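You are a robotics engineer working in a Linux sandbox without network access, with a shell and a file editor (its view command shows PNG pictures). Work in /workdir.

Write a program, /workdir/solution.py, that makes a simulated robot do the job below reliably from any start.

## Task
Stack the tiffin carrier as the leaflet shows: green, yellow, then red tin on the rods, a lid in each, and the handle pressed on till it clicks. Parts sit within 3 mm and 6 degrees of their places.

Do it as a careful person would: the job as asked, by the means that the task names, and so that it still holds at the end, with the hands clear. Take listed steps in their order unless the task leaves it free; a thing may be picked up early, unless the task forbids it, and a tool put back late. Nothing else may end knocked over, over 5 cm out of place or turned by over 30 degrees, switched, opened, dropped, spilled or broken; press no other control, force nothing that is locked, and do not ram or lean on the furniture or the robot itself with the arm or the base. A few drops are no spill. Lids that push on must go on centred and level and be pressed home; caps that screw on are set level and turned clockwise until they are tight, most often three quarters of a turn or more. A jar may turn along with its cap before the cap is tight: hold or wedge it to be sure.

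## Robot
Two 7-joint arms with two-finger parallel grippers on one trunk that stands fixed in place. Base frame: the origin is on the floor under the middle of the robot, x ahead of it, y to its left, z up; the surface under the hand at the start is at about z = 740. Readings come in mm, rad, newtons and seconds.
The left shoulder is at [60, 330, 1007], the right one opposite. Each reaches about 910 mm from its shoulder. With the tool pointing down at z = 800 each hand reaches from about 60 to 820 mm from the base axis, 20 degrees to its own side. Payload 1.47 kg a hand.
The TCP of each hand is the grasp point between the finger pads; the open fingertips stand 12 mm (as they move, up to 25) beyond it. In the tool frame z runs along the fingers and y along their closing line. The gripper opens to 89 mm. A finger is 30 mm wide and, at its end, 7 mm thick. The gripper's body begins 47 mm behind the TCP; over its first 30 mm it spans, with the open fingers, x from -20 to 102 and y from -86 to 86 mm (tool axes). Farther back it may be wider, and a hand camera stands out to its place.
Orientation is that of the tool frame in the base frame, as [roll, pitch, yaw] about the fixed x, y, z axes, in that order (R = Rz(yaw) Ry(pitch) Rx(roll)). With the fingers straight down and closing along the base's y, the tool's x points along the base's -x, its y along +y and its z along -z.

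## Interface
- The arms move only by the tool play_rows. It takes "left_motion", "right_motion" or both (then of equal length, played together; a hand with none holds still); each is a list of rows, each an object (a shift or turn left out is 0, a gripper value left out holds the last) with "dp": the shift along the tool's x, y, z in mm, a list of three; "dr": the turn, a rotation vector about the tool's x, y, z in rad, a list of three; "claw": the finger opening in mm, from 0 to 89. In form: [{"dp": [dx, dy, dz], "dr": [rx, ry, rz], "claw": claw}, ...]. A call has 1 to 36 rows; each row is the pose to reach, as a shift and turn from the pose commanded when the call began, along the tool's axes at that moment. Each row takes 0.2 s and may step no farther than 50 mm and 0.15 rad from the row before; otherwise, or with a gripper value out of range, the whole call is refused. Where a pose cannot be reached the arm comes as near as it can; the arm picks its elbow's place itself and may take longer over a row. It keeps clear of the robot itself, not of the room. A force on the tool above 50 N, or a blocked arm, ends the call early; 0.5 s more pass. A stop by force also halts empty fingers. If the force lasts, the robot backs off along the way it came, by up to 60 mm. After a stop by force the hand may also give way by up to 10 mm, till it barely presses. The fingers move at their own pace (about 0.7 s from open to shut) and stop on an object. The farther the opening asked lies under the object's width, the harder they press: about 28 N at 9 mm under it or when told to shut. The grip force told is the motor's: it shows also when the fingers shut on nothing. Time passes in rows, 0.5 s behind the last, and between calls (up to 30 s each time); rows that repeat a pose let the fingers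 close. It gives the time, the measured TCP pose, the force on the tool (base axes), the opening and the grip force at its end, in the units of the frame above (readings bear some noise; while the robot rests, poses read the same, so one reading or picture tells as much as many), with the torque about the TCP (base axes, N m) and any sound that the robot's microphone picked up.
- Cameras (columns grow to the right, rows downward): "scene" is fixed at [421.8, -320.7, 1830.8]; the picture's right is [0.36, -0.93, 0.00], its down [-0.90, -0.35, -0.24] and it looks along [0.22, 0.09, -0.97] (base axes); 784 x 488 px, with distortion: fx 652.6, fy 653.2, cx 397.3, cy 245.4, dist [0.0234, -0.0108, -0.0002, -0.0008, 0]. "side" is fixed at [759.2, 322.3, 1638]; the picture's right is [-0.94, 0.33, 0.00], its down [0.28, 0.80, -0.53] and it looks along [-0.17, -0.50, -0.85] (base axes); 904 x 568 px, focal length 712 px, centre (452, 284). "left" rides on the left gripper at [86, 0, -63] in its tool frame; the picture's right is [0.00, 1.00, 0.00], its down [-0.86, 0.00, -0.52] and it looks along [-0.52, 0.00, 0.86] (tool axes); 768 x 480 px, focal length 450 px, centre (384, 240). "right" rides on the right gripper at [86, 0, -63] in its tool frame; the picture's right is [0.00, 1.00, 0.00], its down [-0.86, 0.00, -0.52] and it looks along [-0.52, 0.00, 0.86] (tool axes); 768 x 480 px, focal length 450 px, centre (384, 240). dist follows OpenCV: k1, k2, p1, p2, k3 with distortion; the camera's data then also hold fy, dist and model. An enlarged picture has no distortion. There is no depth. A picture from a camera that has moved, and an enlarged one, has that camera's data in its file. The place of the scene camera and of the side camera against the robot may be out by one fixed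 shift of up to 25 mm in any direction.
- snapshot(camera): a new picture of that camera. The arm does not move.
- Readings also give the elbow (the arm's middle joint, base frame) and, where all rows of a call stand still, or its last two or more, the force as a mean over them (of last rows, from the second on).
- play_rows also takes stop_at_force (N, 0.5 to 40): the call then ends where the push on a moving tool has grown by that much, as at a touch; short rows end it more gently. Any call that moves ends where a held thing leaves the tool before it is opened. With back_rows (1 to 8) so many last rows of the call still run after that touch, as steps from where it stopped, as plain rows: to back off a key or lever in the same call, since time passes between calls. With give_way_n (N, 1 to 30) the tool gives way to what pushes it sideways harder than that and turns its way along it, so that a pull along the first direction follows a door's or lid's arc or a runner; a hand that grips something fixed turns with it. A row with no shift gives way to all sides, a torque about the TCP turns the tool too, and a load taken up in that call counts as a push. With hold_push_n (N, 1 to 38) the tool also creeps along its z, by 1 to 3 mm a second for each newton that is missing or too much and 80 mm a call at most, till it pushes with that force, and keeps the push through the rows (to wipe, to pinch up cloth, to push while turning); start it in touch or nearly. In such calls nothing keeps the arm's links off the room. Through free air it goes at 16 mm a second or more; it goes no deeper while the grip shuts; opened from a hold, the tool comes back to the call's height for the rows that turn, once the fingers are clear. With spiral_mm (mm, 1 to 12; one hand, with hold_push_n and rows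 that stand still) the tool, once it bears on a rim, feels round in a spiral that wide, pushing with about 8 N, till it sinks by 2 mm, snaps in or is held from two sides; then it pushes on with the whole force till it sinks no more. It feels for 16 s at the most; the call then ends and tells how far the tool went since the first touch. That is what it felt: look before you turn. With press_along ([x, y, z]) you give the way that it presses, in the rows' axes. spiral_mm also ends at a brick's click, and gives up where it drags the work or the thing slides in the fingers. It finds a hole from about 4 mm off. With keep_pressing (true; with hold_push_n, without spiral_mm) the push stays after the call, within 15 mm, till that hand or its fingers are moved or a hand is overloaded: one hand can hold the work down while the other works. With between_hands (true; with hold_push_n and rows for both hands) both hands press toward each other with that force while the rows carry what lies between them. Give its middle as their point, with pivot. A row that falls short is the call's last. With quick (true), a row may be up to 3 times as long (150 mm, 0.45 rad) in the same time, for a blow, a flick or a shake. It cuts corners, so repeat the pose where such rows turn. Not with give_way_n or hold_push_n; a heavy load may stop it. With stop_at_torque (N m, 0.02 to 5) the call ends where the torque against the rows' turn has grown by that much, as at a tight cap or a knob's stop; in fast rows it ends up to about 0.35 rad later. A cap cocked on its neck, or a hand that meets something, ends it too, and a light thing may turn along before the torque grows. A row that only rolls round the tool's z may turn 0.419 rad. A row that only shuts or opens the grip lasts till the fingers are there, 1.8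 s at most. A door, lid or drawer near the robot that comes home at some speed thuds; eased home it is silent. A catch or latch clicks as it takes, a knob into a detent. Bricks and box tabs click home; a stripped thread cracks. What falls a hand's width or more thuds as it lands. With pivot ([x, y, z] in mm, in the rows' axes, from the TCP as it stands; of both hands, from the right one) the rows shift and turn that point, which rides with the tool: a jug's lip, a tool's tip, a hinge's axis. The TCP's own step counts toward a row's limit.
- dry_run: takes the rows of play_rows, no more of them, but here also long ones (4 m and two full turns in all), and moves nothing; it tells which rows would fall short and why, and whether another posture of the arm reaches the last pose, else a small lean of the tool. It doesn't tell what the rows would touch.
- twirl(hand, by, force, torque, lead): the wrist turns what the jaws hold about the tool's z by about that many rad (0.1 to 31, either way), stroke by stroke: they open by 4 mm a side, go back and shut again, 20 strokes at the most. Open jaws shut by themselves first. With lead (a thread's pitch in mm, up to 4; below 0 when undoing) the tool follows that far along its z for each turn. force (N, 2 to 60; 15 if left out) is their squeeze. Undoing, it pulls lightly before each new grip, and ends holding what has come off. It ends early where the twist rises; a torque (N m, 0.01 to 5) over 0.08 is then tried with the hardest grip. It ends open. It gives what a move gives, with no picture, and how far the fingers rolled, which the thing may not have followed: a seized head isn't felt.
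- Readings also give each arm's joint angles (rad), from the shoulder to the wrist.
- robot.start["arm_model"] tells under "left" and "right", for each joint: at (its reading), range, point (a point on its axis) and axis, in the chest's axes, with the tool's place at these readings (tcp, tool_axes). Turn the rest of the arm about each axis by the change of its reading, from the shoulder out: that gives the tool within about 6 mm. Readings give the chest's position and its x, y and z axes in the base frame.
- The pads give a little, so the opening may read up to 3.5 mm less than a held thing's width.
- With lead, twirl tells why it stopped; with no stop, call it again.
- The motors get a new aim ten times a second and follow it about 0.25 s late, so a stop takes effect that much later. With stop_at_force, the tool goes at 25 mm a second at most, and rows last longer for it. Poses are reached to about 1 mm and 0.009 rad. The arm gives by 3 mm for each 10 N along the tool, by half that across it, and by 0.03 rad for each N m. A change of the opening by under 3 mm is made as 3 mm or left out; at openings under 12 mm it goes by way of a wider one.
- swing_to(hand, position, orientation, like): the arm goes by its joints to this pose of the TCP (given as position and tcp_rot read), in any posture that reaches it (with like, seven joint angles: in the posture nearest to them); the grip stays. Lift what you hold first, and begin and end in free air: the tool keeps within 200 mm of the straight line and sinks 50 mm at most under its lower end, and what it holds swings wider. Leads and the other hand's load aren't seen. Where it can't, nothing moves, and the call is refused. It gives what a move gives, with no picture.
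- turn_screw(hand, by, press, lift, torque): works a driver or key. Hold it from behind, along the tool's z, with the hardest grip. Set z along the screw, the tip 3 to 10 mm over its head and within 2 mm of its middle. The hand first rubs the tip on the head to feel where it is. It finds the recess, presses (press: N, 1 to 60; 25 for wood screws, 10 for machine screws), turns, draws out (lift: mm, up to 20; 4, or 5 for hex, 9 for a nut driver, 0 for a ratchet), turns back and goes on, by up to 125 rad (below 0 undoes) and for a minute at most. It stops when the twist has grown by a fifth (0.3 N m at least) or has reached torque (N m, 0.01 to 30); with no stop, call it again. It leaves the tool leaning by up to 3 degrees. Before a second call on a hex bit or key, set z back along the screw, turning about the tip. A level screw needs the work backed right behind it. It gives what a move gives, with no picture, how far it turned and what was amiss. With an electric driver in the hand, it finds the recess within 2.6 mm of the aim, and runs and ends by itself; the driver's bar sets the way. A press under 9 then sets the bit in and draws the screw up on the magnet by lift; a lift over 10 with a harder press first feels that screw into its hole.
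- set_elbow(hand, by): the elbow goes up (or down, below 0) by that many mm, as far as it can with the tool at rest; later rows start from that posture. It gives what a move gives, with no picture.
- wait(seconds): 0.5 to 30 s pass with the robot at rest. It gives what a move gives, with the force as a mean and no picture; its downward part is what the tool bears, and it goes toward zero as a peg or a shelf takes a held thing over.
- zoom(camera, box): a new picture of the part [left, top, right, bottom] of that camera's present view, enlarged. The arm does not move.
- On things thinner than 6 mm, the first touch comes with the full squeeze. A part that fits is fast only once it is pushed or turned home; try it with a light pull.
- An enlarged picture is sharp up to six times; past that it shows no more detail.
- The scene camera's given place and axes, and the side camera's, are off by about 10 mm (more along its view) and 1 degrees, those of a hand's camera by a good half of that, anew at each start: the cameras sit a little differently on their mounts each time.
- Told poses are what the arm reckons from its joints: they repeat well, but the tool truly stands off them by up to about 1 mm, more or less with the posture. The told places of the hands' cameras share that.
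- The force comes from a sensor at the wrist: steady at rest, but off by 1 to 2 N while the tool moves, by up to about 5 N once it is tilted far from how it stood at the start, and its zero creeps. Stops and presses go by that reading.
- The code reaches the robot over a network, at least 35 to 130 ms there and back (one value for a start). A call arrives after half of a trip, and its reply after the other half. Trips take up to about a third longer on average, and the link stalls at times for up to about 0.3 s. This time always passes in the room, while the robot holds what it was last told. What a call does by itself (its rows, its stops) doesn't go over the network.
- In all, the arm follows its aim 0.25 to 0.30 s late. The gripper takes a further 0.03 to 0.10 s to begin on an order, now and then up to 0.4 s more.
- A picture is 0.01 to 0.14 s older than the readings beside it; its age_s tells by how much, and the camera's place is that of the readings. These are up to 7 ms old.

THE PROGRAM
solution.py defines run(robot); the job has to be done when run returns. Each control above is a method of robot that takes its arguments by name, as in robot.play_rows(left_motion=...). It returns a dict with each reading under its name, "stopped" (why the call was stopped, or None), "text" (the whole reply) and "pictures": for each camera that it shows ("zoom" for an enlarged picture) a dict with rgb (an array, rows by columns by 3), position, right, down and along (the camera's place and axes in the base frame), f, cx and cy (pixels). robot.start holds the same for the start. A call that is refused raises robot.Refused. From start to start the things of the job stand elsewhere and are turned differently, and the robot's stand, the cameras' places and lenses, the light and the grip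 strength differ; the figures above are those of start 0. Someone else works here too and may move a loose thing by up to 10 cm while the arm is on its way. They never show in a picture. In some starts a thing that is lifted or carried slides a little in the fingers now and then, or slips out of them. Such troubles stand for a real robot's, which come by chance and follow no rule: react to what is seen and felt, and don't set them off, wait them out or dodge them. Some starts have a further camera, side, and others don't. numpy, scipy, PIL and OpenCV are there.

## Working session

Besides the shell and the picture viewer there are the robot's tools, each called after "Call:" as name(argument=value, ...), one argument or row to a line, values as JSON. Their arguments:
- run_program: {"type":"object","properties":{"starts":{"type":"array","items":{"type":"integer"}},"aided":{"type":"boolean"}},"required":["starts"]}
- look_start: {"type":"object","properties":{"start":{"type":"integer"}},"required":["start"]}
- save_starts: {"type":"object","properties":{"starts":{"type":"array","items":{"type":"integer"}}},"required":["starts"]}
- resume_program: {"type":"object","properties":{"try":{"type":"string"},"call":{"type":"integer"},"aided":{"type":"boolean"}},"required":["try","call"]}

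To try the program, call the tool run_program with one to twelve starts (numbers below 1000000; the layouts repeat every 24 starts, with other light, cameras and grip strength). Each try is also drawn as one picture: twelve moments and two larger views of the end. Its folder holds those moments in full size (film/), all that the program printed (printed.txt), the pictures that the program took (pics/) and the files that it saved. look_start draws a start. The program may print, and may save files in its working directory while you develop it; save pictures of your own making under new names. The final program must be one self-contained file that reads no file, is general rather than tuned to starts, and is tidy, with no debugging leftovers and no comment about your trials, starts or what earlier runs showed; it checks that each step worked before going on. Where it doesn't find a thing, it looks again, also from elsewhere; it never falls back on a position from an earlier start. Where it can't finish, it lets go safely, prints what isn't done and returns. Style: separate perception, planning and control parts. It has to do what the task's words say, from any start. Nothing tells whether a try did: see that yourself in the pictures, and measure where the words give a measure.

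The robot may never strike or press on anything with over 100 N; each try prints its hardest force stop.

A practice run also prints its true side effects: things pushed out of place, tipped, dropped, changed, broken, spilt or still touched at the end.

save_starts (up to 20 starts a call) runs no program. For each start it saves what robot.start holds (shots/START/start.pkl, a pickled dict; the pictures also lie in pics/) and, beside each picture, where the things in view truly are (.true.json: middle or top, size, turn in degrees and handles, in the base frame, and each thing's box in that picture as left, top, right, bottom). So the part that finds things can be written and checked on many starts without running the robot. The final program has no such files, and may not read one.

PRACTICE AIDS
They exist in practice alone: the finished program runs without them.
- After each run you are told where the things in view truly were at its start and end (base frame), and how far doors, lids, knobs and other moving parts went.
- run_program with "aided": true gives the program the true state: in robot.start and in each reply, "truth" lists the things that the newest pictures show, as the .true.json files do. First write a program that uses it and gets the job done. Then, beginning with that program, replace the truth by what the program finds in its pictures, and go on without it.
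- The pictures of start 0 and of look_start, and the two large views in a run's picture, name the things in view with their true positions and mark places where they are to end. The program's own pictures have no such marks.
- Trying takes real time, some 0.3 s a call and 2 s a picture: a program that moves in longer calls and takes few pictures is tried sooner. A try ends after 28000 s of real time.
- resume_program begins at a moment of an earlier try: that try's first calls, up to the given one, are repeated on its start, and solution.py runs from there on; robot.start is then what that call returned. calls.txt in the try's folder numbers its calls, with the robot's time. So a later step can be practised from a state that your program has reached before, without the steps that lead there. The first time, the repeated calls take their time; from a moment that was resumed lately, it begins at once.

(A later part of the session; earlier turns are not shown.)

Call:
run_program(
  starts=[108,109,110,111,112,113,114,115,116,117,118,119],
)

```text
start 108: the program ran to its end; ended at 624 s after 292 calls; force stops 0; side effects: none; picture: runs/043_start108/film.png
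truly, at the start (base frame, mm): tiffin frame middle [581.0, -147.0, 827.0], turned -95.0 degrees; green tin middle [489.0, -322.0, 764.0], turned -10.0 degrees; tin lid middle [638.0, 179.0, 748.0], turned 12.0 degrees; yellow tin middle [473.0, 35.0, 764.0], turned 109.0 degrees; tin lid middle [733.0, -346.0, 748.0], turned -114.0 degrees; red tin middle [550.0, -501.0, 764.0], turned -164.0 degrees; tin lid middle [735.0, 47.0, 748.0], turned -178.0 degrees; tiffin handle middle [726.0, -165.0, 750.0], turned -54.0 degrees
truly, at the end (base frame, mm): tiffin frame middle [580.0, -146.0, 827.0], turned -93.0 degrees; green tin middle [580.0, -145.0, 769.0], turned 87.0 degrees; tin lid middle [580.0, -145.0, 836.0], turned -45.0 degrees; yellow tin middle [580.0, -145.0, 819.0], turned 87.0 degrees; tin lid middle [580.0, -145.0, 786.0], turned -76.0 degrees; red tin middle [580.0, -145.0, 869.0], turned -92.0 degrees; tin lid middle [581.0, -144.0, 886.0], turned 141.0 degrees; tiffin handle middle [580.0, -146.0, 920.0], turned 87.0 degrees
Setback: the yellow tin has moved.
Setback: the part left the fingers.
Setback: the part left the fingers.
Setback: the part left the fingers.
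Setback: the part left the fingers.
The carrier is stacked and its handle has clicked.

start 109: the program ran to its end; ended at 555 s after 271 calls; force stops 0; side effects: none; picture: runs/043_start109/film.png
truly, at the start (base frame, mm): tiffin frame middle [519.0, -101.0, 827.0], turned 169.0 degrees; green tin middle [511.0, -306.0, 764.0], turned -78.0 degrees; tin lid middle [556.0, 260.0, 748.0], turned 167.0 degrees; yellow tin middle [512.0, 81.0, 764.0], turned 17.0 degrees; tin lid middle [690.0, -271.0, 748.0], turned -87.0 degrees; red tin middle [736.0, -433.0, 764.0], turned -1.0 degrees; tin lid middle [703.0, 81.0, 748.0], turned -126.0 degrees; tiffin handle middle [704.0, -98.0, 750.0], turned -156.0 degrees
truly, at the end (base frame, mm): tiffin frame middle [520.0, -102.0, 827.0], turned 169.0 degrees; green tin middle [521.0, -103.0, 769.0], turned -11.0 degrees; tin lid middle [522.0, -101.0, 886.0], turned 109.0 degrees; yellow tin middle [521.0, -102.0, 819.0], turned -12.0 degrees; tin lid middle [521.0, -101.0, 786.0], turned -70.0 degrees; red tin middle [521.0, -101.0, 869.0], turned -12.0 degrees; tin lid middle [522.0, -102.0, 836.0], turned -153.0 degrees; tiffin handle middle [520.0, -102.0, 920.0], turned 169.0 degrees
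Setback: the lid has moved.
Setback: the part left the fingers.
Setback: the part left the fingers.
The carrier is stacked and its handle has clicked.

start 110: the program ran to its end; ended at 598 s after 277 calls; force stops 0; side effects: none; picture: runs/043_start110/film.png
truly, at the start (base frame, mm): tiffin frame middle [577.0, -74.0, 827.0], turned -169.0 degrees; green tin middle [559.0, -266.0, 764.0], turned 161.0 degrees; tin lid middle [631.0, 312.0, 748.0], turned 160.0 degrees; yellow tin middle [627.0, 101.0, 764.0], turned -111.0 degrees; tin lid middle [745.0, -296.0, 748.0], turned -172.0 degrees; red tin middle [663.0, -463.0, 764.0], turned -123.0 degrees; tin lid middle [795.0, 79.0, 748.0], turned 48.0 degrees; tiffin handle middle [745.0, -91.0, 750.0], turned 91.0 degrees
truly, at the end (base frame, mm): tiffin frame middle [578.0, -73.0, 827.0], turned -169.0 degrees; green tin middle [578.0, -74.0, 769.0], turned -170.0 degrees; tin lid middle [579.0, -73.0, 886.0], turned 115.0 degrees; yellow tin middle [578.0, -72.0, 819.0], turned -169.0 degrees; tin lid middle [579.0, -74.0, 786.0], turned -161.0 degrees; red tin middle [579.0, -73.0, 869.0], turned -169.0 degrees; tin lid middle [578.0, -72.0, 836.0], turned 32.0 degrees; tiffin handle middle [578.0, -73.0, 920.0], turned 11.0 degrees
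The carrier is stacked and its handle has clicked.

start 111: the program ran to its end; ended at 1359 s after 545 calls; force stops 0; side effects: none; picture: runs/043_start111/film.png
truly, at the start (base frame, mm): tiffin frame middle [525.0, -87.0, 827.0], turned 35.0 degrees; green tin middle [502.0, -301.0, 764.0], turned 131.0 degrees; tin lid middle [738.0, 333.0, 748.0], turned -103.0 degrees; yellow tin middle [568.0, 140.0, 764.0], turned 100.0 degrees; tin lid middle [687.0, -267.0, 748.0], turned -178.0 degrees; red tin middle [595.0, -489.0, 764.0], turned 16.0 degrees; tin lid middle [729.0, 127.0, 748.0], turned -70.0 degrees; tiffin handle middle [680.0, -54.0, 750.0], turned -111.0 degrees
truly, at the end (base frame, mm): 
Setback: the part left the fingers.
Setback: the part left the fingers.
Setback: the part left the fingers.
Setback: no lid is to be found.
Setback: no lid is to be found.
Setback: no lid is to be found.
Setback: no lid is to be found.
Setback: no lid is to be found.
Setback: no lid is to be found.
Setback: no lid is to be found.
Setback: no lid is to be found.
Setback: no lid is to be found.
Setback: no lid is to be found.
Not done: put on the lid, put on the handle, press the handle till it clicks.

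start 112: the program ran to its end; ended at 571 s after 269 calls; force stops 0; side effects: none; picture: runs/043_start112/film.png
truly, at the start (base frame, mm): tiffin frame middle [524.0, -114.0, 827.0], turned -164.0 degrees; green tin middle [467.0, -310.0, 764.0], turned 11.0 degrees; tin lid middle [486.0, 246.0, 748.0], turned 13.0 degrees; yellow tin middle [603.0, 57.0, 764.0], turned -27.0 degrees; tin lid middle [695.0, -301.0, 748.0], turned -179.0 degrees; red tin middle [566.0, -531.0, 764.0], turned -135.0 degrees; tin lid middle [784.0, 196.0, 748.0], turned 128.0 degrees; tiffin handle middle [714.0, -116.0, 764.0], turned -122.0 degrees
truly, at the end (base frame, mm): tiffin frame middle [525.0, -113.0, 827.0], turned -163.0 degrees; green tin middle [526.0, -113.0, 769.0], turned 18.0 degrees; tin lid middle [525.0, -112.0, 836.0], turned -42.0 degrees; yellow tin middle [525.0, -112.0, 819.0], turned 17.0 degrees; tin lid middle [526.0, -112.0, 786.0], turned -162.0 degrees; red tin middle [525.0, -113.0, 869.0], turned -162.0 degrees; tin lid middle [526.0, -113.0, 886.0], turned 89.0 degrees; tiffin handle middle [525.0, -113.0, 920.0], turned -163.0 degrees
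Setback: the fingers met something above the lid.
Setback: the part left the fingers.
Setback: the part left the fingers.
Setback: the part left the fingers.
The carrier is stacked and its handle has clicked.

start 113: the program ran to its end; ended at 594 s after 273 calls; force stops 0; side effects: none; picture: runs/043_start113/film.png
truly, at the start (base frame, mm): tiffin frame middle [602.0, -48.0, 827.0], turned 78.0 degrees; green tin middle [406.0, -148.0, 764.0], turned -147.0 degrees; tin lid middle [709.0, 335.0, 748.0], turned 162.0 degrees; yellow tin middle [454.0, 175.0, 764.0], turned 0.0 degrees; tin lid middle [730.0, -253.0, 748.0], turned -127.0 degrees; red tin middle [559.0, -441.0, 764.0], turned -80.0 degrees; tin lid middle [663.0, 174.0, 748.0], turned 139.0 degrees; tiffin handle middle [746.0, -21.0, 750.0], turned 68.0 degrees
truly, at the end (base frame, mm): tiffin frame middle [603.0, -47.0, 827.0], turned 78.0 degrees; green tin middle [604.0, -46.0, 769.0], turned -102.0 degrees; tin lid middle [602.0, -47.0, 886.0], turned 117.0 degrees; yellow tin middle [603.0, -47.0, 819.0], turned 78.0 degrees; tin lid middle [603.0, -47.0, 786.0], turned -78.0 degrees; red tin middle [602.0, -47.0, 869.0], turned 78.0 degrees; tin lid middle [604.0, -47.0, 836.0], turned 71.0 degrees; tiffin handle middle [603.0, -47.0, 920.0], turned 78.0 degrees
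Setback: the lid has moved.
The carrier is stacked and its handle has clicked.

start 114: the program ran to its end; ended at 512 s after 237 calls; force stops 0; side effects: none; picture: runs/043_start114/film.png
truly, at the start (base frame, mm): tiffin frame middle [534.0, -33.0, 827.0], turned -169.0 degrees; green tin middle [535.0, -234.0, 764.0], turned -42.0 degrees; tin lid middle [706.0, 38.0, 748.0], turned -39.0 degrees; yellow tin middle [422.0, 155.0, 764.0], turned -15.0 degrees; tin lid middle [760.0, -310.0, 748.0], turned 159.0 degrees; red tin middle [677.0, -502.0, 764.0], turned 39.0 degrees; tin lid middle [870.0, 130.0, 748.0], turned 18.0 degrees; tiffin handle middle [725.0, -155.0, 750.0], turned -3.0 degrees
truly, at the end (base frame, mm): tiffin frame middle [535.0, -33.0, 827.0], turned -169.0 degrees; green tin middle [536.0, -33.0, 769.0], turned 11.0 degrees; tin lid middle [535.0, -33.0, 836.0], turned -44.0 degrees; yellow tin middle [536.0, -33.0, 819.0], turned 10.0 degrees; tin lid middle [537.0, -32.0, 786.0], turned 169.0 degrees; red tin middle [535.0, -33.0, 869.0], turned 11.0 degrees; tin lid middle [536.0, -32.0, 886.0], turned -54.0 degrees; tiffin handle middle [535.0, -33.0, 920.0], turned 11.0 degrees
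The carrier is stacked and its handle has clicked.

start 115: the program ran to its end; ended at 471 s after 223 calls; force stops 0; side effects: none; picture: runs/043_start115/film.png
truly, at the start (base frame, mm): tiffin frame middle [640.0, -103.0, 827.0], turned 148.0 degrees; green tin middle [564.0, -297.0, 764.0], turned -45.0 degrees; tin lid middle [779.0, 262.0, 748.0], turned 128.0 degrees; yellow tin middle [380.0, 70.0, 764.0], turned 128.0 degrees; tin lid middle [757.0, -322.0, 748.0], turned 152.0 degrees; red tin middle [688.0, -530.0, 764.0], turned -76.0 degrees; tin lid middle [712.0, 71.0, 748.0], turned 57.0 degrees; tiffin handle middle [800.0, -110.0, 764.0], turned -92.0 degrees
truly, at the end (base frame, mm): tiffin frame middle [640.0, -103.0, 827.0], turned 147.0 degrees; green tin middle [641.0, -102.0, 769.0], turned -33.0 degrees; tin lid middle [640.0, -104.0, 886.0], turned 77.0 degrees; yellow tin middle [640.0, -103.0, 819.0], turned -33.0 degrees; tin lid middle [642.0, -103.0, 786.0], turned -165.0 degrees; red tin middle [640.0, -104.0, 869.0], turned -33.0 degrees; tin lid middle [640.0, -103.0, 836.0], turned 10.0 degrees; tiffin handle middle [640.0, -103.0, 920.0], turned -33.0 degrees
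The carrier is stacked and its handle has clicked.

start 116: the program ran to its end; ended at 554 s after 265 calls; force stops 0; side effects: none; picture: runs/043_start116/film.png
truly, at the start (base frame, mm): tiffin frame middle [529.0, -12.0, 827.0], turned -171.0 degrees; green tin middle [566.0, -222.0, 764.0], turned 150.0 degrees; tin lid middle [614.0, 313.0, 748.0], turned -87.0 degrees; yellow tin middle [560.0, 157.0, 764.0], turned -9.0 degrees; tin lid middle [737.0, -225.0, 748.0], turned -70.0 degrees; red tin middle [616.0, -393.0, 764.0], turned 163.0 degrees; tin lid middle [749.0, 188.0, 748.0], turned -85.0 degrees; tiffin handle middle [740.0, 26.0, 750.0], turned -103.0 degrees
truly, at the end (base frame, mm): tiffin frame middle [530.0, -12.0, 827.0], turned -172.0 degrees; green tin middle [531.0, -12.0, 769.0], turned -172.0 degrees; tin lid middle [531.0, -12.0, 836.0], turned -146.0 degrees; yellow tin middle [531.0, -12.0, 819.0], turned 8.0 degrees; tin lid middle [531.0, -11.0, 786.0], turned -62.0 degrees; red tin middle [530.0, -12.0, 869.0], turned -173.0 degrees; tin lid middle [530.0, -13.0, 886.0], turned -71.0 degrees; tiffin handle middle [530.0, -12.0, 920.0], turned -172.0 degrees
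The carrier is stacked and its handle has clicked.

start 117: the program ran to its end; ended at 1500 s after 720 calls; force stops 0; side effects: none; picture: runs/043_start117/film.png
truly, at the start (base frame, mm): tiffin frame middle [574.0, -1.0, 827.0], turned 79.0 degrees; green tin middle [488.0, -229.0, 764.0], turned -6.0 degrees; tin lid middle [694.0, 331.0, 748.0], turned 5.0 degrees; yellow tin middle [525.0, 202.0, 764.0], turned 144.0 degrees; tin lid middle [783.0, -269.0, 748.0], turned 84.0 degrees; red tin middle [616.0, -410.0, 764.0], turned -175.0 degrees; tin lid middle [730.0, 86.0, 748.0], turned 83.0 degrees; tiffin handle middle [742.0, -97.0, 750.0], turned -89.0 degrees
truly, at the end (base frame, mm): tiffin frame middle [574.0, 0.0, 827.0], turned 79.0 degrees; green tin middle [573.0, 0.0, 769.0], turned 80.0 degrees; tin lid middle [560.0, -230.0, 748.0], turned -132.0 degrees; yellow tin middle [574.0, 1.0, 819.0], turned 80.0 degrees; tin lid middle [574.0, 1.0, 786.0], turned 104.0 degrees; red tin middle [573.0, 0.0, 869.0], turned -100.0 degrees; tin lid middle [574.0, 1.0, 836.0], turned 117.0 degrees; tiffin handle middle [742.0, -97.0, 750.0], turned -89.0 degrees
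Setback: the lid sits askew in the fingers.
Setback: the lid sits askew in the fingers.
Setback: the lid sits askew in the fingers.
Setback: the lid sits askew in the fingers.
Setback: the lid sits askew in the fingers.
Setback: the lid sits askew in the fingers.
Setback: the lid sits askew in the fingers.
Setback: the lid sits askew in the fingers.
Setback: the lid sits askew in the fingers.
Setback: the lid sits askew in the fingers.
Setback: the lid sits askew in the fingers.
Setback: the lid sits askew in the fingers.
Setback: the lid sits askew in the fingers.
Setback: the lid sits askew in the fingers.
Setback: the lid sits askew in the fingers.
Setback: the lid sits askew in the fingers.
Setback: the lid sits askew in the fingers.
Setback: the lid sits askew in the fingers.
Setback: the lid sits askew in the fingers.
Not done: put on the lid, put on the handle, press the handle till it clicks.

start 118: the program ran to its end; ended at 545 s after 249 calls; force stops 1, the hardest at 50 N; side effects: none; picture: runs/043_start118/film.png
truly, at the start (base frame, mm): tiffin frame middle [516.0, -110.0, 827.0], turned -82.0 degrees; green tin middle [424.0, -304.0, 764.0], turned -161.0 degrees; tin lid middle [722.0, 268.0, 748.0], turned -166.0 degrees; yellow tin middle [529.0, 74.0, 764.0], turned -126.0 degrees; tin lid middle [618.0, -320.0, 748.0], turned -78.0 degrees; red tin middle [672.0, -557.0, 764.0], turned -172.0 degrees; tin lid middle [755.0, 106.0, 748.0], turned -81.0 degrees; tiffin handle middle [716.0, -78.0, 750.0], turned -121.0 degrees
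truly, at the end (base frame, mm): tiffin frame middle [516.0, -108.0, 827.0], turned -81.0 degrees; green tin middle [515.0, -108.0, 769.0], turned -81.0 degrees; tin lid middle [516.0, -108.0, 886.0], turned 122.0 degrees; yellow tin middle [515.0, -108.0, 819.0], turned -81.0 degrees; tin lid middle [516.0, -108.0, 786.0], turned -8.0 degrees; red tin middle [515.0, -108.0, 869.0], turned -81.0 degrees; tin lid middle [515.0, -108.0, 836.0], turned -58.0 degrees; tiffin handle middle [516.0, -108.0, 920.0], turned -81.0 degrees
Setback: the part left the fingers.
Setback: the part left the fingers.
The carrier is stacked and its handle has clicked.

start 119: the program ran to its end; ended at 591 s after 282 calls; force stops 0; side effects: none; picture: runs/043_start119/film.png
truly, at the start (base frame, mm): tiffin frame middle [644.0, -124.0, 827.0], turned -87.0 degrees; green tin middle [434.0, -291.0, 764.0], turned -59.0 degrees; tin lid middle [781.0, 287.0, 748.0], turned -62.0 degrees; yellow tin middle [521.0, 60.0, 764.0], turned -102.0 degrees; tin lid middle [694.0, -346.0, 748.0], turned -87.0 degrees; red tin middle [623.0, -483.0, 764.0], turned -1.0 degrees; tin lid middle [666.0, 62.0, 748.0], turned -76.0 degrees; tiffin handle middle [817.0, -170.0, 750.0], turned 25.0 degrees
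truly, at the end (base frame, mm): tiffin frame middle [644.0, -124.0, 827.0], turned -87.0 degrees; green tin middle [645.0, -124.0, 769.0], turned 93.0 degrees; tin lid middle [643.0, -123.0, 886.0], turned -94.0 degrees; yellow tin middle [643.0, -124.0, 819.0], turned -87.0 degrees; tin lid middle [644.0, -123.0, 786.0], turned -11.0 degrees; red tin middle [643.0, -124.0, 869.0], turned 94.0 degrees; tin lid middle [643.0, -124.0, 836.0], turned -42.0 degrees; tiffin handle middle [644.0, -124.0, 920.0], turned 93.0 degrees
Setback: the part left the fingers.
Setback: the part left the fingers.
Setback: the part left the fingers.
The carrier is stacked and its handle has clicked.
```

```bash
cd /workdir; ls; wc -l src/*; cat runs/043_start117/printed.txt | uniq -c; ls runs/043_start117; ls runs/043_start117/pics | head -100
```

```text
__pycache__
an.py
cand_032.py
cand_040.py
cand_043.py
corr0_right.pkl
ctl.py
det.pkl
dev.py
dev_solution.py
devlib.py
dims.py
dims2.py
drops.sh
e1.py
ed.py
exp1.py
exp2.py
exp3.py
fm.npy
fmounts.pkl
good_021.py
good_032.py
good_040.py
grid.py
harness.py
inject.py
lg.sh
lib.py
lint.py
mont.py
mounts.pkl
old_head.py
old_shapes.py
pics
pk.py
probe_truth.py
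runs
shots
slides.py
solution.py
src
src_021
src_032
start0
sv.py
t_107.py
t_arm.py
t_cal.py
t_cal2.py
t_det.py
t_fing.py
t_fm.py
t_mount.py
t_ms.py
t_ms2.py
t_ms3.py
t_ms4.py
t_off.py
t_p3.py
t_plan.py
t_rand.py
t_show.py
t_stray.py
t_touch.py
t_x.py
t_x2.py
t_x3.py
topdown.py
truthlib.py
v107.png
v38.png
  127 src/0_head.py
  244 src/1_shapes.py
  488 src/2_perception.py
  125 src/3a_arm.py
  269 src/3b_plan.py
  392 src/4_control.py
   70 src/5_job.py
 1715 total
     19 Setback: the lid sits askew in the fingers.
      1 Not done: put on the lid, put on the handle, press the handle till it clicks.
calls.txt
film
film.png
pics
printed.txt
solution.py
000_left.json
000_left.png
000_right.json
000_right.png
000_scene.json
000_scene.png
000_side.json
000_side.png
007_left.json
007_left.png
009_left.json
009_left.png
013_right.json
013_right.png
016_right.json
016_right.png
019_right.json
019_right.png
021_right.json
021_right.png
025_right.json
025_right.png
035_right.json
035_right.png
040_right.json
040_right.png
050_right.json
050_right.png
053_right.json
053_right.png
057_right.json
057_right.png
069_right.json
069_right.png
085_right.json
085_right.png
087_right.json
087_right.png
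091_right.json
091_right.png
104_right.json
104_right.png
117_right.json
117_right.png
120_right.json
120_right.png
123_right.json
123_right.png
136_right.json
136_right.png
150_right.json
150_right.png
152_right.json
152_right.png
155_right.json
155_right.png
166_right.json
166_right.png
180_right.json
180_right.png
182_right.json
182_right.png
186_right.json
186_right.png
198_right.json
198_right.png
211_right.json
211_right.png
213_right.json
213_right.png
216_right.json
216_right.png
228_right.json
228_right.png
231_right.json
231_right.png
244_right.json
244_right.png
246_right.json
246_right.png
249_right.json
249_right.png
260_right.json
260_right.png
273_right.json
273_right.png
275_right.json
275_right.png
278_right.json
278_right.png
289_right.json
289_right.png
302_right.json
302_right.png
304_right.json
304_right.png
307_right.json
307_right.png
318_right.json
318_right.png
```

```bash
cd /workdir; cat src/0_head.py src/1_shapes.py src/2_perception.py
```

```text
"""Stacks a tiffin carrier: green, yellow and red tin on the rods, a lid in each, then the handle.

Lengths are in mm, angles in rad and forces in N. A pose is a 4 x 4 matrix, in the base frame
unless it says otherwise. Heights count from the floor and levels from the table. The parts are:

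  geometry    poses and vectors
  shapes      models of the carrier's parts and of the gripper, and the leaflet's steps
  perception  finds and measures parts by fitting their edges to the hand cameras' pictures
  planning    chooses arms, grasps, goals and routes; it moves nothing
  control     moves the hands: to look, to take, to place and to press
  job         goes through the steps, checks each one and tries again after a setback
"""
import itertools
from collections import Counter, deque
from contextlib import suppress
from copy import copy
from dataclasses import dataclass
from functools import lru_cache

import cv2
import numpy as np
from scipy.ndimage import maximum_filter
from scipy.sparse.csgraph import dijkstra
from scipy.spatial.transform import Rotation

# ========================================================================================= geometry

X, Y, Z = np.eye(3)
ORIGIN = np.zeros(3)
DEGREE = np.pi / 180
MM_AND_DEGREES = np.array([1, 1, 1, DEGREE, DEGREE, DEGREE])
HALF_TURNS = (0.0, np.pi)
DOWN = np.diag([1.0, -1.0, -1.0])


def turn(vector):
    """The rotation matrix of a rotation vector."""
    return cv2.Rodrigues(np.asarray(vector, float))[0]


def turn_vector(matrix):
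    return Rotation.from_matrix(matrix[:3, :3]).as_rotvec()


def make_pose(position=ORIGIN, rotation=(X, Y, Z)):
    pose = np.eye(4)
    pose[:3, :3], pose[:3, 3] = rotation, position
    return pose


def inverse(pose):
    return make_pose(-pose[:3, :3].T @ pose[:3, 3], pose[:3, :3].T)


def apply(pose, points):
    return np.asarray(points, float) @ pose[:3, :3].T + pose[:3, 3]


def shifted(pose, shift):
    return make_pose(pose[:3, 3] + shift, pose[:3, :3])


def at_height(pose, height):
    return shifted(pose, Z * (height - pose[2, 3]))


def nudged(pose, step):
    """The pose after a shift (step[:3]) and a turn about its own origin (step[3:])."""
    return make_pose(pose[:3, 3] + step[:3], turn(step[3:]) @ pose[:3, :3])


def turned_about(pose, point, vector):
    return make_pose(point, turn(vector)) @ shifted(pose, -point)


def difference(pose, other):
    """The step that nudges other into pose."""
    return np.r_[pose[:3, 3] - other[:3, 3], turn_vector(pose[:3, :3] @ other[:3, :3].T)]


def length(vector):
    return np.linalg.norm(vector, axis=-1)


def unit(vector):
    return vector / np.maximum(length(vector), 1e-9)[..., None]


def apart(pose, other):
    """How far two poses are from each other as seen from above."""
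    return length(pose[:2, 3] - other[:2, 3])


def unlikeness(pose, other):
    """How far two poses are from each other, with a degree counted like a millimetre."""
    return length(difference(pose, other) / MM_AND_DEGREES)


def wrap(angle):
    return (angle + np.pi) % (2 * np.pi) - np.pi


def bearing(vector):
    return np.arctan2(vector[1], vector[0])


def heading(angle):
    return np.array([np.cos(angle), np.sin(angle), 0.0])


def tool_pose(position, yaw, lean=(0.0, 0.0)):
    """A tool that points down with its x along yaw, and then leans about the base's x and y."""
    return make_pose(position, turn([*lean, 0.0]) @ turn(Z * yaw) @ DOWN)


def yaw_and_lean(tool):
    """The inverse of tool_pose."""
    axis = np.array([tool[1, 2], -tool[0, 2], 0.0])
    lean = unit(axis) * np.arctan2(length(axis), -tool[2, 2])
    return bearing(turn(-lean) @ tool[:3, 0]), lean[:2]


def straightened(tool):
    """The tool without its lean."""
    return tool_pose(tool[:3, 3], yaw_and_lean(tool)[0])


# =========================================================================================== shapes
# Each part has its origin under its middle, its z up and its x along the line through the rods.

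TABLE = 740.0
ROD_X, ROD_HEIGHT, BASE_RADIUS, BASE_HEIGHT = 63.6, 174.0, 55.3, 5.0
RADIUS, TIN_HEIGHT, TIER, EAR_LOW, EAR_HIGH = 52.0, 48.2, 50.0, 29.8, 37.0
LID_HEIGHT, LID_PLUG, LID_FLOOR, KNOB_RADIUS = 16.8, 15.0, 2.0, 9.0
GRIP_HEIGHT, GRIP_RADIUS, BAR_HALF_WIDTH, LYING_ROLL = 40.0, 7.7, 11.7, 96 * DEGREE
PAD_HALF_WIDTH, FINGERTIP, FINGER_LINK, WIDEST_GAP = 16.0, 25.0, 55.0, 89.0
SHARP, FAINT = 1.0, 0.3  # how much an edge counts in a picture


def line(start, end, weight, count):
    """Samples of a straight edge: rows of point, direction and weight."""
    start, end = np.array(start, float), np.array(end, float)
    points = start + (end - start) * ((np.arange(count) + 0.5) / count)[:, None]
    return np.c_[points, np.tile(unit(end - start), (count, 1)), np.full(count, weight)]


def ring(centre, radius, weight, count, plane=(X, Y)):
    """Samples of a round edge."""
    angles = ((np.arange(count) + 0.5) * 2 * np.pi / count)[:, None]
    out = np.cos(angles) * plane[0] + np.sin(angles) * plane[1]
    forward = np.cos(angles) * plane[1] - np.sin(angles) * plane[0]
    return np.c_[np.array(centre) + radius * out, forward, np.full(count, weight)]


class Tube:
    """A cylinder from start to end, hollow where it has a bore."""

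    def __init__(self, start, end, radius, bore=0.0):
        self.start, self.end = np.array(start, float), np.array(end, float)
        self.radius, self.bore = radius, bore
        self.axis, self.height = unit(self.end - self.start), length(self.end - self.start)

    def hides(self, points, rays):
        """Which of the rays that leave the points run through this solid."""
        skin = 0.2
        along, speed = (points - self.start) @ self.axis, rays @ self.axis + 1e-9
        ends = np.array([skin - along, self.height - skin - along]) / speed
        offset = points - self.start - along[:, None] * self.axis
        drift = rays - speed[:, None] * self.axis
        square = (drift * drift).sum(1) + 1e-12
        middle = -(offset * drift).sum(1) / square
        miss = (offset * offset).sum(1) - middle ** 2 * square

        def inside(radius):
            half = np.sqrt(np.maximum(radius ** 2 - miss, 0) / square)
            enter = np.maximum(np.maximum(ends.min(0), middle - half), 0)
            return np.maximum(np.minimum(ends.max(0), middle + half) - enter, 0)

        return inside(self.radius - skin) - (inside(self.bore + skin) if self.bore else 0) > 0.01

    def distance(self, points):
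        along = (points - self.start) @ self.axis
        out = length(points - self.start - along[:, None] * self.axis)
        return np.hypot(np.maximum(np.maximum(out - self.radius, self.bore - out), 0),
                        np.maximum(np.maximum(-along, along - self.height), 0))

    def moved(self, pose):
        return Tube(*apply(pose, [self.start, self.end]), self.radius, self.bore)

    def outline(self, eye, weight, count):
        """Samples of the two straight edges that an eye sees along the sides."""
        side = eye - self.start - ((eye - self.start) @ self.axis) * self.axis
        angle = np.arccos(min(self.radius / max(length(side), 1e-6), 1.0))
        offsets = [self.radius * turn(self.axis * way) @ unit(side) for way in (angle, -angle)]
        return np.vstack([line(self.start + off, self.end + off, weight, count) for off in offsets])


class Block:
    """A box between two opposite corners."""

    def __init__(self, corner, opposite):
        self.low, self.high = np.minimum(corner, opposite), np.maximum(corner, opposite)

    def hides(self, points, rays):
        skin = 0.2
        planes = np.array([self.low + skin - points, self.high - skin - points]) / (rays + 1e-9)
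        return planes.max(0).min(1) > np.maximum(planes.min(0).max(1), 0)

    def distance(self, points):
        return length(np.maximum(np.maximum(self.low - points, points - self.high), 0))

    def moved(self, pose):
        return Block(*apply(pose, [self.low, self.high]))


class Shape:
    """A thing in its own frame: its solids, its edges, and the tubes whose outline shows."""

    def __init__(self, solids, edges=(), outlines=()):
        self.solids, self.outlines = list(solids), list(outlines)
        self.edges = np.vstack([np.empty((0, 7)), *edges])
        sides = [tube.outline(1000 * (X + Y), *how) for tube, *how in self.outlines]
        self.points = np.vstack([self.edges, *sides])[:, :3]

    def __add__(self, other):
        return Shape(self.solids + other.solids, [self.edges, other.edges],
                     self.outlines + other.outlines)

    def moved(self, pose):
        """The shape at a pose that is hardly turned."""
        edges = np.c_[apply(pose, self.edges[:, :3]), self.edges[:, 3:]]
        return Shape([solid.moved(pose) for solid in self.solids], [edges],
                     [(tube.moved(pose), *how) for tube, *how in self.outlines])

    def hides(self, points, eye):
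        rays, hidden = unit(eye - points), np.zeros(len(points), bool)
        for solid in self.solids:
            hidden |= solid.hides(points, rays)
        return hidden

    def edges_seen_from(self, eye):
        edges = np.vstack([self.edges] + [tube.outline(eye, *how) for tube, *how in self.outlines])
        return edges[~self.hides(edges[:, :3], eye)]

    def distance(self, points):
        return min(solid.distance(points).min(initial=np.inf) for solid in self.solids)


def upright_tube(x, low, high, radius, bore=0.0):
    return Tube((x, 0, low), (x, 0, high), radius, bore)


def tin_shape():
    bore, ear, hole = 49.8, 8.85, 4.0
    wall = upright_tube(0, 2.3, TIN_HEIGHT, RADIUS, bore)
    solids = [wall, upright_tube(0, 0, 3, bore + 0.5)]
    edges = [ring(wall.start, RADIUS, FAINT, 48), ring(wall.end, RADIUS, SHARP, 60),
             ring(wall.end, bore, SHARP, 60)]
    for x in (-ROD_X, ROD_X):
        eye = upright_tube(x, EAR_LOW, EAR_HIGH, ear, hole)
        solids += [eye, Block((0.82 * x, -4, eye.start[2]), (0.89 * x, 4, eye.end[2] + 0.3))]
        edges += [ring(eye.end, ear, SHARP, 24), ring(eye.end, hole, SHARP, 16),
                  ring(eye.start, ear, FAINT, 24)]
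    return Shape(solids, edges, [(wall, FAINT, 10)])


def lid_shape():
    plug, bore = 48.3, 45.9
    knob = upright_tube(0, LID_FLOOR, 14.5, KNOB_RADIUS)
    flange = upright_tube(0, LID_PLUG, LID_HEIGHT, RADIUS, bore)
    solids = [knob, flange, upright_tube(0, 0, LID_HEIGHT, plug, bore),
              upright_tube(0, 0, LID_FLOOR, plug)]
    edges = [ring(flange.end, RADIUS, SHARP, 60), ring(flange.end, bore, SHARP, 60),
             ring(flange.start, RADIUS, FAINT, 48), ring(ORIGIN, plug, FAINT, 48),
             ring(knob.start, KNOB_RADIUS, SHARP, 30), ring(knob.end, KNOB_RADIUS, SHARP, 30)]
    return Shape(solids, edges, [(knob, SHARP, 6)])


def frame_shape():
    tab_x, tab_y, top = 71.5, 10.6, BASE_HEIGHT
    solids = [upright_tube(0, 0, top, BASE_RADIUS), Block((-tab_x, -tab_y, 0), (tab_x, tab_y, top))]
    edges = [ring(Z * top, BASE_RADIUS, SHARP, 60), ring(ORIGIN, BASE_RADIUS, FAINT, 60)]
    outlines = []
    for end in (-1, 1):
        rod = upright_tube(end * ROD_X, top, ROD_HEIGHT - 3, 2.9)
        solids.append(rod)
        outlines.append((rod, FAINT, 36))
        edges += [ring(rod.end, rod.radius, SHARP, 20),
                  line((end * tab_x, -tab_y, top), (end * tab_x, tab_y, top), SHARP, 8)]
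        edges += [line((end * BASE_RADIUS, y, top), (end * tab_x, y, top), SHARP, 6)
                  for y in (-tab_y, tab_y)]
    return Shape(solids, edges, outlines)


def handle_shape():
    bar_x, bar_y, bar_z = 56.4, BAR_HALF_WIDTH, 5.0
    grip = Tube((-30, 0, GRIP_HEIGHT), (30, 0, GRIP_HEIGHT), GRIP_RADIUS)
    solids = [grip, Block((-bar_x, -bar_y, 0), (bar_x, bar_y, bar_z))]
    edges, outlines = [], [(grip, SHARP, 16)]
    for end in (-1, 1):
        bush = upright_tube(end * ROD_X, 0, 12, 9.0, 3.4)
        post = upright_tube(end * 42.4, bar_z, 30, 2.8)
        solids += [bush, post, Tube((end * 30, 0, GRIP_HEIGHT), (end * 42, 0, 38), 2.8)]
        outlines += [(bush, FAINT, 5), (post, SHARP, 6)]
        edges += [ring((end * 30, 0, GRIP_HEIGHT), GRIP_RADIUS, SHARP, 12, (Y, Z)),
                  ring(bush.start, bush.radius, FAINT, 20), ring(bush.end, bush.radius, SHARP, 20),
                  ring(bush.end, bush.bore, SHARP, 12)]
        edges += [line((-bar_x, end * bar_y, z), (bar_x, end * bar_y, z), SHARP, 16)
                  for z in (0, bar_z)]
    return Shape(solids, edges, outlines)


def fingertip_depth(gap):
    """How far the fingertips, which swing on links, stand beyond the TCP."""
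    return FINGERTIP - FINGER_LINK + np.sqrt(FINGER_LINK ** 2 - (gap / 2 - 9) ** 2)


def fingers_shape(gap, margin=0.0):
    """Plate, rib and root of both fingers."""
    tip, inner = fingertip_depth(gap), gap / 2
    sections = ((PAD_HALF_WIDTH, 7, tip), (8, 14, tip - 9), (14, 26, tip - 41))
    return Shape(Block((-half_width - margin, side * (inner - margin), -47),
                       (half_width + margin, side * (inner + thickness + margin), front + margin))
                 for side in (-1, 1) for half_width, thickness, front in sections)


def finger_edges(gap):
    """The edges of pads, plates and ribs that a hand's own camera sees of its fingers.

    Their ends count along the tool's x, outward from the pad and back from the fingertip.
    """
    edges = [((11.6, 0.15, 0.9), (-14.4, 0.15, 0.9), 14), ((-15.2, 0.15, 2), (-15.2, 0.15, 18), 12),
             ((15.6, 2.7, 2.3), (15.6, 6.3, 2.3), 6), ((15.6, 7, 3), (15.6, 7, 11), 10),
             ((7.2, 11, 11), (7.2, 13.5, 11), 5), ((7.2, 14.1, 12), (7.2, 14.1, 28), 12)]
    corner = np.array([0, gap / 2, -fingertip_depth(gap)])
    return Shape([], [line(*((corner + ends) * [1, side, -1]), SHARP, count)
                      for *ends, count in edges for side in (-1, 1)])


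@lru_cache(maxsize=None)
def gripper_shape(gap):
    """Fingers, knuckles, housing, connector box, camera, its stalk and the last link."""
    knuckles = 52 + gap / 2
    return fingers_shape(gap) + Shape([
        Block((-14, -knuckles, -80), (14, knuckles, -28)), Block((-30, -53, -150), (30, 53, -47)),
        Block((-56, -16, -122), (-30, 16, -80)), Block((72, -13, -102), (108, 13, -60)),
        Block((30, -7, -128), (80, 7, -88)), upright_tube(0, -150, -75, 38),
        upright_tube(0, -295, -150, 48)])


@dataclass
class Step:
    """A step of the leaflet: the part, and its levels as it engages and as it sits."""

    name: str
    entry: float
    seat: float


def leaflet_steps():
    for tier, colour in enumerate(("green", "yellow", "red")):
        foot = BASE_HEIGHT + tier * TIER
        yield Step(f"{colour} tin", ROD_HEIGHT - EAR_LOW, foot)
        yield Step("lid", foot + TIN_HEIGHT, foot + TIN_HEIGHT - LID_PLUG)
    yield Step("handle", ROD_HEIGHT, BASE_HEIGHT + 3 * TIER + 1.5)


STEPS = list(leaflet_steps())
SHAPES = {"tin": tin_shape(), "lid": lid_shape(), "handle": handle_shape(), "frame": frame_shape()}


# ======================================================================================= perception
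< truncated lines 373-551 >
...es of the pivot. Its
    match is 0 where too little of it shows.
    """
    found = search(view, part, leeway if pivot is None else doubt(3, 3, 0, 1.5), others)
    pivot = make_pose(part.pose[:3, 3]) if pivot is None else pivot
    lever, stiffness = inverse(pivot) @ part.pose, (1.5 / leeway) ** 2
    step = difference(inverse(pivot) @ found.pose @ inverse(lever), np.eye(4))
    for spread in (1.4, 1.2, 1.0, 0.8, 0.6, 0.5, 0.4, 0.35, 0.35):
        points, directions, weights = visible_edges(view, found, others)
        if weights.sum() < 25:
            return part.at(part.pose)
        seen = apply(inverse(view.camera), points)
        scale = view.focal / seen[:, 2:]
        normals, offsets, trust = view.nearest_edges(points, directions,
                                                     max(spread * np.median(scale), 0.8))
        pull = np.c_[normals, -(normals * seen[:, :2]).sum(1) / seen[:, 2]] * scale
        pull = pull @ view.camera[:3, :3].T @ pivot[:3, :3]
        rates = np.c_[pull, np.cross(apply(inverse(pivot), points) - step[:3], pull)]
        weighted = rates.T * weights * trust
        step += np.linalg.solve(weighted @ rates + np.diag(stiffness),
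                                weighted @ offsets - stiffness * step)
        found = part.at(pivot @ nudged(np.eye(4), step) @ lever,
                        (trust * weights ** 2).sum() / ((weights ** 2).sum() + 5))
    return found


def measure_mount(picture, tool, gap):
    """The camera's mount as the fingers in its picture show it, or None if they don't."""
    view, fingers = View(picture), Part("fingers", finger_edges(gap), tool)
    for sideways, angle in ((8, 0.01), (8, 0.01), (3, 0.4), (1, 0.4)):
        fingers = fit(view, fingers, doubt(sideways, 2 * sideways, angle, angle))
    if fingers.match < 0.8:
        return None
    return inverse(view.camera) @ tool @ inverse(fingers.pose) @ view.camera


def measure_part(view, part, others):
    """The part, whose pose is roughly known, as a close view shows it."""
    return fit(view, part, doubt(3, 2, 0.8, 0.1 if part.kind == "lid" else 1), others)


def peaks(response, least, most):
    """Rows and columns of the highest local maxima of a map."""
    rows, columns = np.nonzero((response == maximum_filter(response, 21)) & (response > least))
    return sorted(zip(rows, columns), key=lambda peak: -response[peak])[:most]


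def map_point(row, column, height):
    return np.r_[MAP_CORNER + MAP_STEP * np.array([column, row]), height]


def kernel_grid(radius):
    """The map's points around its origin, as complex numbers."""
    steps = steps_within(radius, MAP_STEP)
    return steps + 1j * steps[:, None]


def round_guesses(view, kind, floor):
    """Where level circles show that could be the top edges of a tin, a lid or the frame's base."""
    radii, height = {"tin": ([51], TIN_HEIGHT), "lid": ([46, 52], LID_HEIGHT),
                     "frame": ([BASE_RADIUS], BASE_HEIGHT)}[kind]
    grain = grain_of(slopes_of(view.from_above(view.channels, floor + height)))
    grid = kernel_grid(max(radii) + 6)
    band = sum(np.exp(-0.5 * ((abs(grid) - radius) / 2) ** 2) for radius in radii)
    kernel = band / band.sum() * np.exp(2j * np.angle(grid))
    response = cv2.filter2D(grain.real, -1, kernel.real) + cv2.filter2D(grain.imag, -1, kernel.imag)
    guesses = [Part(kind, SHAPES[kind], make_pose(map_point(*peak, floor)))
               for peak in peaks(response, 0.18, 7)]
    guesses = [search(view, guess, doubt(4, 7, 0, 0)) for guess in guesses
               if view.shows(guess.points).mean() > 0.4]
    return [search(view, guess, doubt(1, 0, 0, 0 if kind == "lid" else 45)) for guess in guesses]


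def handle_guesses(view, floor):
    """Handles, upright and lying on either side, wherever a dark bar like the grip shows."""
    warmth = view.from_above(2 * view.rgb[:, :, 0] - view.rgb[:, :, 2], floor + GRIP_HEIGHT / 2)
    warmth = np.log(np.clip(warmth, 60, 140))
    yaws, responses = np.arange(0, 180, 10) * DEGREE, []
    for yaw in yaws:
        grid = kernel_grid(46) * np.exp(-1j * yaw)
        bar = (abs(grid.real) < 30) & (abs(grid.imag) < GRIP_RADIUS)
        around = (abs(grid.real) < 42) & (abs(grid.imag) < 2 * GRIP_RADIUS) & ~bar
        responses.append(cv2.filter2D(warmth, -1, around / around.sum() - bar / bar.sum()))
    responses, guesses = np.array(responses), []
    for row, column in peaks(responses.max(0), 0.2, 12):
        spot = map_point(row, column, floor + GRIP_HEIGHT / 2)
        if not view.shows(spot[None])[0]:
            continue
        ray, yaw = spot - view.eye, yaws[responses[:, row, column].argmax()]
        for roll in (0, LYING_ROLL, -LYING_ROLL):
            height = floor + (GRIP_RADIUS if roll else GRIP_HEIGHT)
            grip = view.eye + ray * (height - view.eye[2]) / ray[2]
            pose = make_pose(grip, turn(Z * yaw) @ turn(X * roll)) @ make_pose(-Z * GRIP_HEIGHT)
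            guesses.append(Part("handle", SHAPES["handle"], pose))
    return guesses[:9]


def guesses_of(view, kind, floor):
    return handle_guesses(view, floor) if kind == "handle" else round_guesses(view, kind, floor)


def name_of(view, part):
    """The part's kind and, of a tin, the colour of its rim, with its bare floor taken for grey."""
    if part.kind != "tin":
        return part.kind

    def tints(height, *radii):
        points = np.vstack([ring(Z * height, radius, 0, 60)[:, :3] for radius in radii])
        points = apply(part.pose, points)
        colours = np.log(view.colours(points[view.shows(points, [part])]) + 10)
        return colours[:, ::2] - colours[:, 1:2] if len(colours) else np.zeros((1, 2))

    rim = tints(TIN_HEIGHT, 50.7, 51.1) - np.median(tints(3, 10, 30, 45), axis=0)
    hue = bearing(rim[length(rim) >= np.median(length(rim))].mean(0))
    return min(HUES, key=lambda colour: abs(wrap(hue - HUES[colour]))) + " tin"


def find_parts(view):
    """The parts that rest flat on the table."""
    fits = [fit(view, guess, doubt(4, 7, 1.5, 4) if kind == "handle" else doubt(2, 4, 1.5, 1))
            for kind in SHAPES for guess in guesses_of(view, kind, TABLE)]
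    parts = []
    for part in sorted(fits, key=lambda part: -part.match):
        if (part.match > GOOD_MATCH and view.shows(part.points).mean() > 0.6
                and all(apart(part.pose, other.pose) > 50 for other in parts)):
            parts.append(Part(name_of(view, part), part.shape, part.pose, part.match))
    return parts


def find_askew(view, name, floors, known):
    """A part of this name that lies at a tilt on one of these floors and isn't known, or None."""
    kind = name.split()[-1]
    leeway = doubt(3, 7, 5, 0.1 if kind == "lid" else 4)

    def best_new(guesses):
        fits = [fit(view, guess, leeway) for guess in guesses]
        return [part for part in sorted(fits, key=lambda part: -part.match)
                if all(length(part.middle - old.middle) > 25 for old in known if old.kind == kind)]

    level = best_new(guess for floor in floors for guess in guesses_of(view, kind, floor))[:3]
    tilts = [ORIGIN] + [tilt * DEGREE * heading(way * DEGREE)
                        for tilt in (12, 26) for way in range(0, 360, 45)]
    for part in best_new(part.at(turned_about(part.pose, part.middle, tilt))
                         for part in level for tilt in tilts):
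        if part.match > SURE_MATCH and name_of(view, part) == name:
            return Part(name, part.shape, part.pose, part.match)
    return None


def stack_of(stacked, pose):
    """The frame as one part with those stacked on it, whose poses are in the frame's axes."""
    shape = sum((part.shape.moved(part.pose) for part in stacked), SHAPES["frame"])
    return Part("frame", shape, pose)


def flanks_of(stack):
    """The stack with only the edges that show its yaw: those of the rods and of what is on them."""
    edges = stack.shape.edges[length(stack.shape.edges[:, :2]) > BASE_RADIUS + 1]
    return Part("frame", Shape(stack.shape.solids, [edges], SHAPES["frame"].outlines), stack.pose)


def on_table(pose):
    """The level pose on the table that is nearest to this one."""
    return make_pose(np.r_[pose[:2, 3], TABLE], turn(Z * bearing(pose[:3, 0])))


def stack_guesses(view, last, stackings):
    """Poses for a frame that bears one of these stackings: its last one, then the best in view."""
    yield on_table(last)
    fits = []
    for stacked in stackings:
        rounds = [(part.kind, part.pose[2, 3]) for part in stacked if part.kind != "handle"]
        kind, level = rounds[-1] if rounds else ("frame", 0)
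        for guess in round_guesses(view, kind, TABLE + level):
            for yaw in np.arange(0, 180, 30) * DEGREE:
                stack = stack_of(stacked, on_table(make_pose(guess.pose[:3, 3], turn(Z * yaw))))
                fits.append(fit(view, search(view, stack, doubt(3, 0, 0, 8)), doubt(3, 1, 0.4, 2)))
    if fits:
        yield on_table(max(fits, key=lambda part: part.match).pose)


def measure_stack(view, pose, stacked):
    """The stack near this pose and what is on it, or None unless the top part shows in its place.

    Tins have play on the rods and lids in the tins, so frame and top part are each measured alone.
    The frame's own match is what shows that a tin or the handle is on both rods.
    """
    whole = fit(view, stack_of(stacked, pose), doubt(3, 1, 0.4, 2))
    if whole.match < GOOD_MATCH:
        return None
    if not stacked:
        return whole, []
    play = doubt(0.6, 0.1, 0.05, 1)
    if fit(view, flanks_of(whole), play).match < POOR_MATCH:
        return None
    frame = fit(view, stack_of([], whole.pose), play, [whole])
    if stacked[-1].kind != "lid" and frame.match < FAIR_MATCH:
        return None
    top, under = stacked[-1].at(frame.pose @ stacked[-1].pose), [stack_of(stacked[:-1], frame.pose)]
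    yaw = 0.01 if top.kind == "lid" else 1
    seen = fit(view, top, doubt(2, 2, 2, yaw), under)
    off = difference(seen.pose, top.pose) / MM_AND_DEGREES
    if seen.match < GOOD_MATCH or length(off[:2]) > 3 or abs(off[2]) > 5 or length(off[3:]) > 4:
        return None
    seen = fit(view, top, doubt(2, 0.01, 0.01, yaw), under)
    stacked = [*stacked[:-1], seen.at(inverse(frame.pose) @ seen.pose)]
    return stack_of(stacked, frame.pose), stacked


class Scene:
    """What is known of the table."""

    def __init__(self):
        self.loose = []  # the parts that aren't stacked yet
        self.stacked = []  # the parts on the frame, in its axes, from the bottom up
        self.stack = None  # the frame with those parts, as one part
        self.last_seen = None  # where the part was that last dropped out of the loose ones
        self.tried = []  # the tool poses at which a hand has gone for a part

    @property
    def steps(self):
        """How many of the leaflet's steps are done."""
        return len(self.stacked)

    def next_place(self):
        """Where the next part is to sit, in the frame's axes: on the rods or, a lid, in its tin."""
        step = STEPS[self.steps]
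        centre = self.stacked[-1].pose[:2, 3] if step.name == "lid" else (0, 0)
        return make_pose((*centre, step.seat))

    def named(self, name):
        return [part for part in self.loose if part.name == name]

    def others(self, part=None):
        return [other for other in (*self.loose, self.stack) if other and other is not part]

    def forget(self, part):
        self.loose = [other for other in self.loose if other is not part]
        self.last_seen = part.middle

    def without(self, part):
        scene = copy(self)
        scene.forget(part)
        return scene

    def lacks(self, name):
        return len(self.named(name)) < [step.name for step in STEPS[self.steps:]].count(name)

    def complete(self):
        return self.stack and not any(self.lacks(step.name) for step in STEPS)

    def at_stack(self, part):
        """Whether a loose part lies on the stack or against it."""
        return apart(part.pose, self.stack.pose) < 2 * RADIUS

    def in_stack(self, part):
        """Whether what was taken for a loose part is a piece of the stack."""
        top = TABLE + STEPS[self.steps - 1].seat + 8 if self.steps else -np.inf
        return self.stack and apart(part.pose, self.stack.pose) < 50 and part.pose[2, 3] < top

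    def note_parts(self, view):
        """Takes in the parts that the view shows, and drops those that it shows to be gone."""
        found = [part for part in find_parts(view) if not self.in_stack(part)]
        frames = [part for part in found if part.kind == "frame"]
        if frames and not self.stack:
            self.stack = frames[0]
        found = [part for part in found if part.kind != "frame"]
        self.loose = found + [old for old in self.loose
                              if all(apart(old.pose, new.pose) > 50 for new in found)
                              and view.shows(old.points, self.others(old)).mean() < 0.9]
        return found + self.note_fallen(view)

    def note_fallen(self, view):
        """Takes in the next part if it went missing and shows on the stack or on other parts."""
        step = STEPS[min(self.steps, len(STEPS) - 1)]
        if self.last_seen is None or not self.lacks(step.name):
            return []
        floors = TABLE + np.array([8, 40, step.entry if step.name == "lid" else step.seat])
        known = self.loose + [part.at(self.stack.pose @ part.pose) for part in self.stacked]
        fallen = list(filter(None, [find_askew(view, step.name, floors, known)]))
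        self.loose += fallen
        return fallen

    def note_stack(self, view):
        """Measures the stack, and counts the next step if it shows as done. Tells if it is seen."""
        centred = [top.at(make_pose(Z * top.pose[2, 3])) for top in self.stacked[-1:]]
        added = [Part(step.name, SHAPES[step.name.split()[-1]], self.next_place())
                 for step in STEPS[self.steps:self.steps + 1]]
        before, after = self.stacked[:-1] + centred, self.stacked + added
        if self.confirm(view, on_table(self.stack.pose), after):
            return True
        self.note_fallen(view)
        if any(map(self.at_stack, self.loose)):
            seen = fit(view, self.stack, doubt(8, 1, 0.4, 4), self.loose)
            self.stack = seen if seen.match > GOOD_MATCH else self.stack
            return True
        return any(self.confirm(view, pose, stacked)
                   for pose in stack_guesses(view, self.stack.pose, (after, before))
                   for stacked in (after, before))

    def confirm(self, view, pose, stacked):
        """Takes in a stack of these parts near this pose, if the view shows one."""
        seen = measure_stack(view, pose, stacked)
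        if seen:
            self.stack, self.stacked = seen
            self.loose = [part for part in self.loose if not self.in_stack(part)]
        return bool(seen)
```

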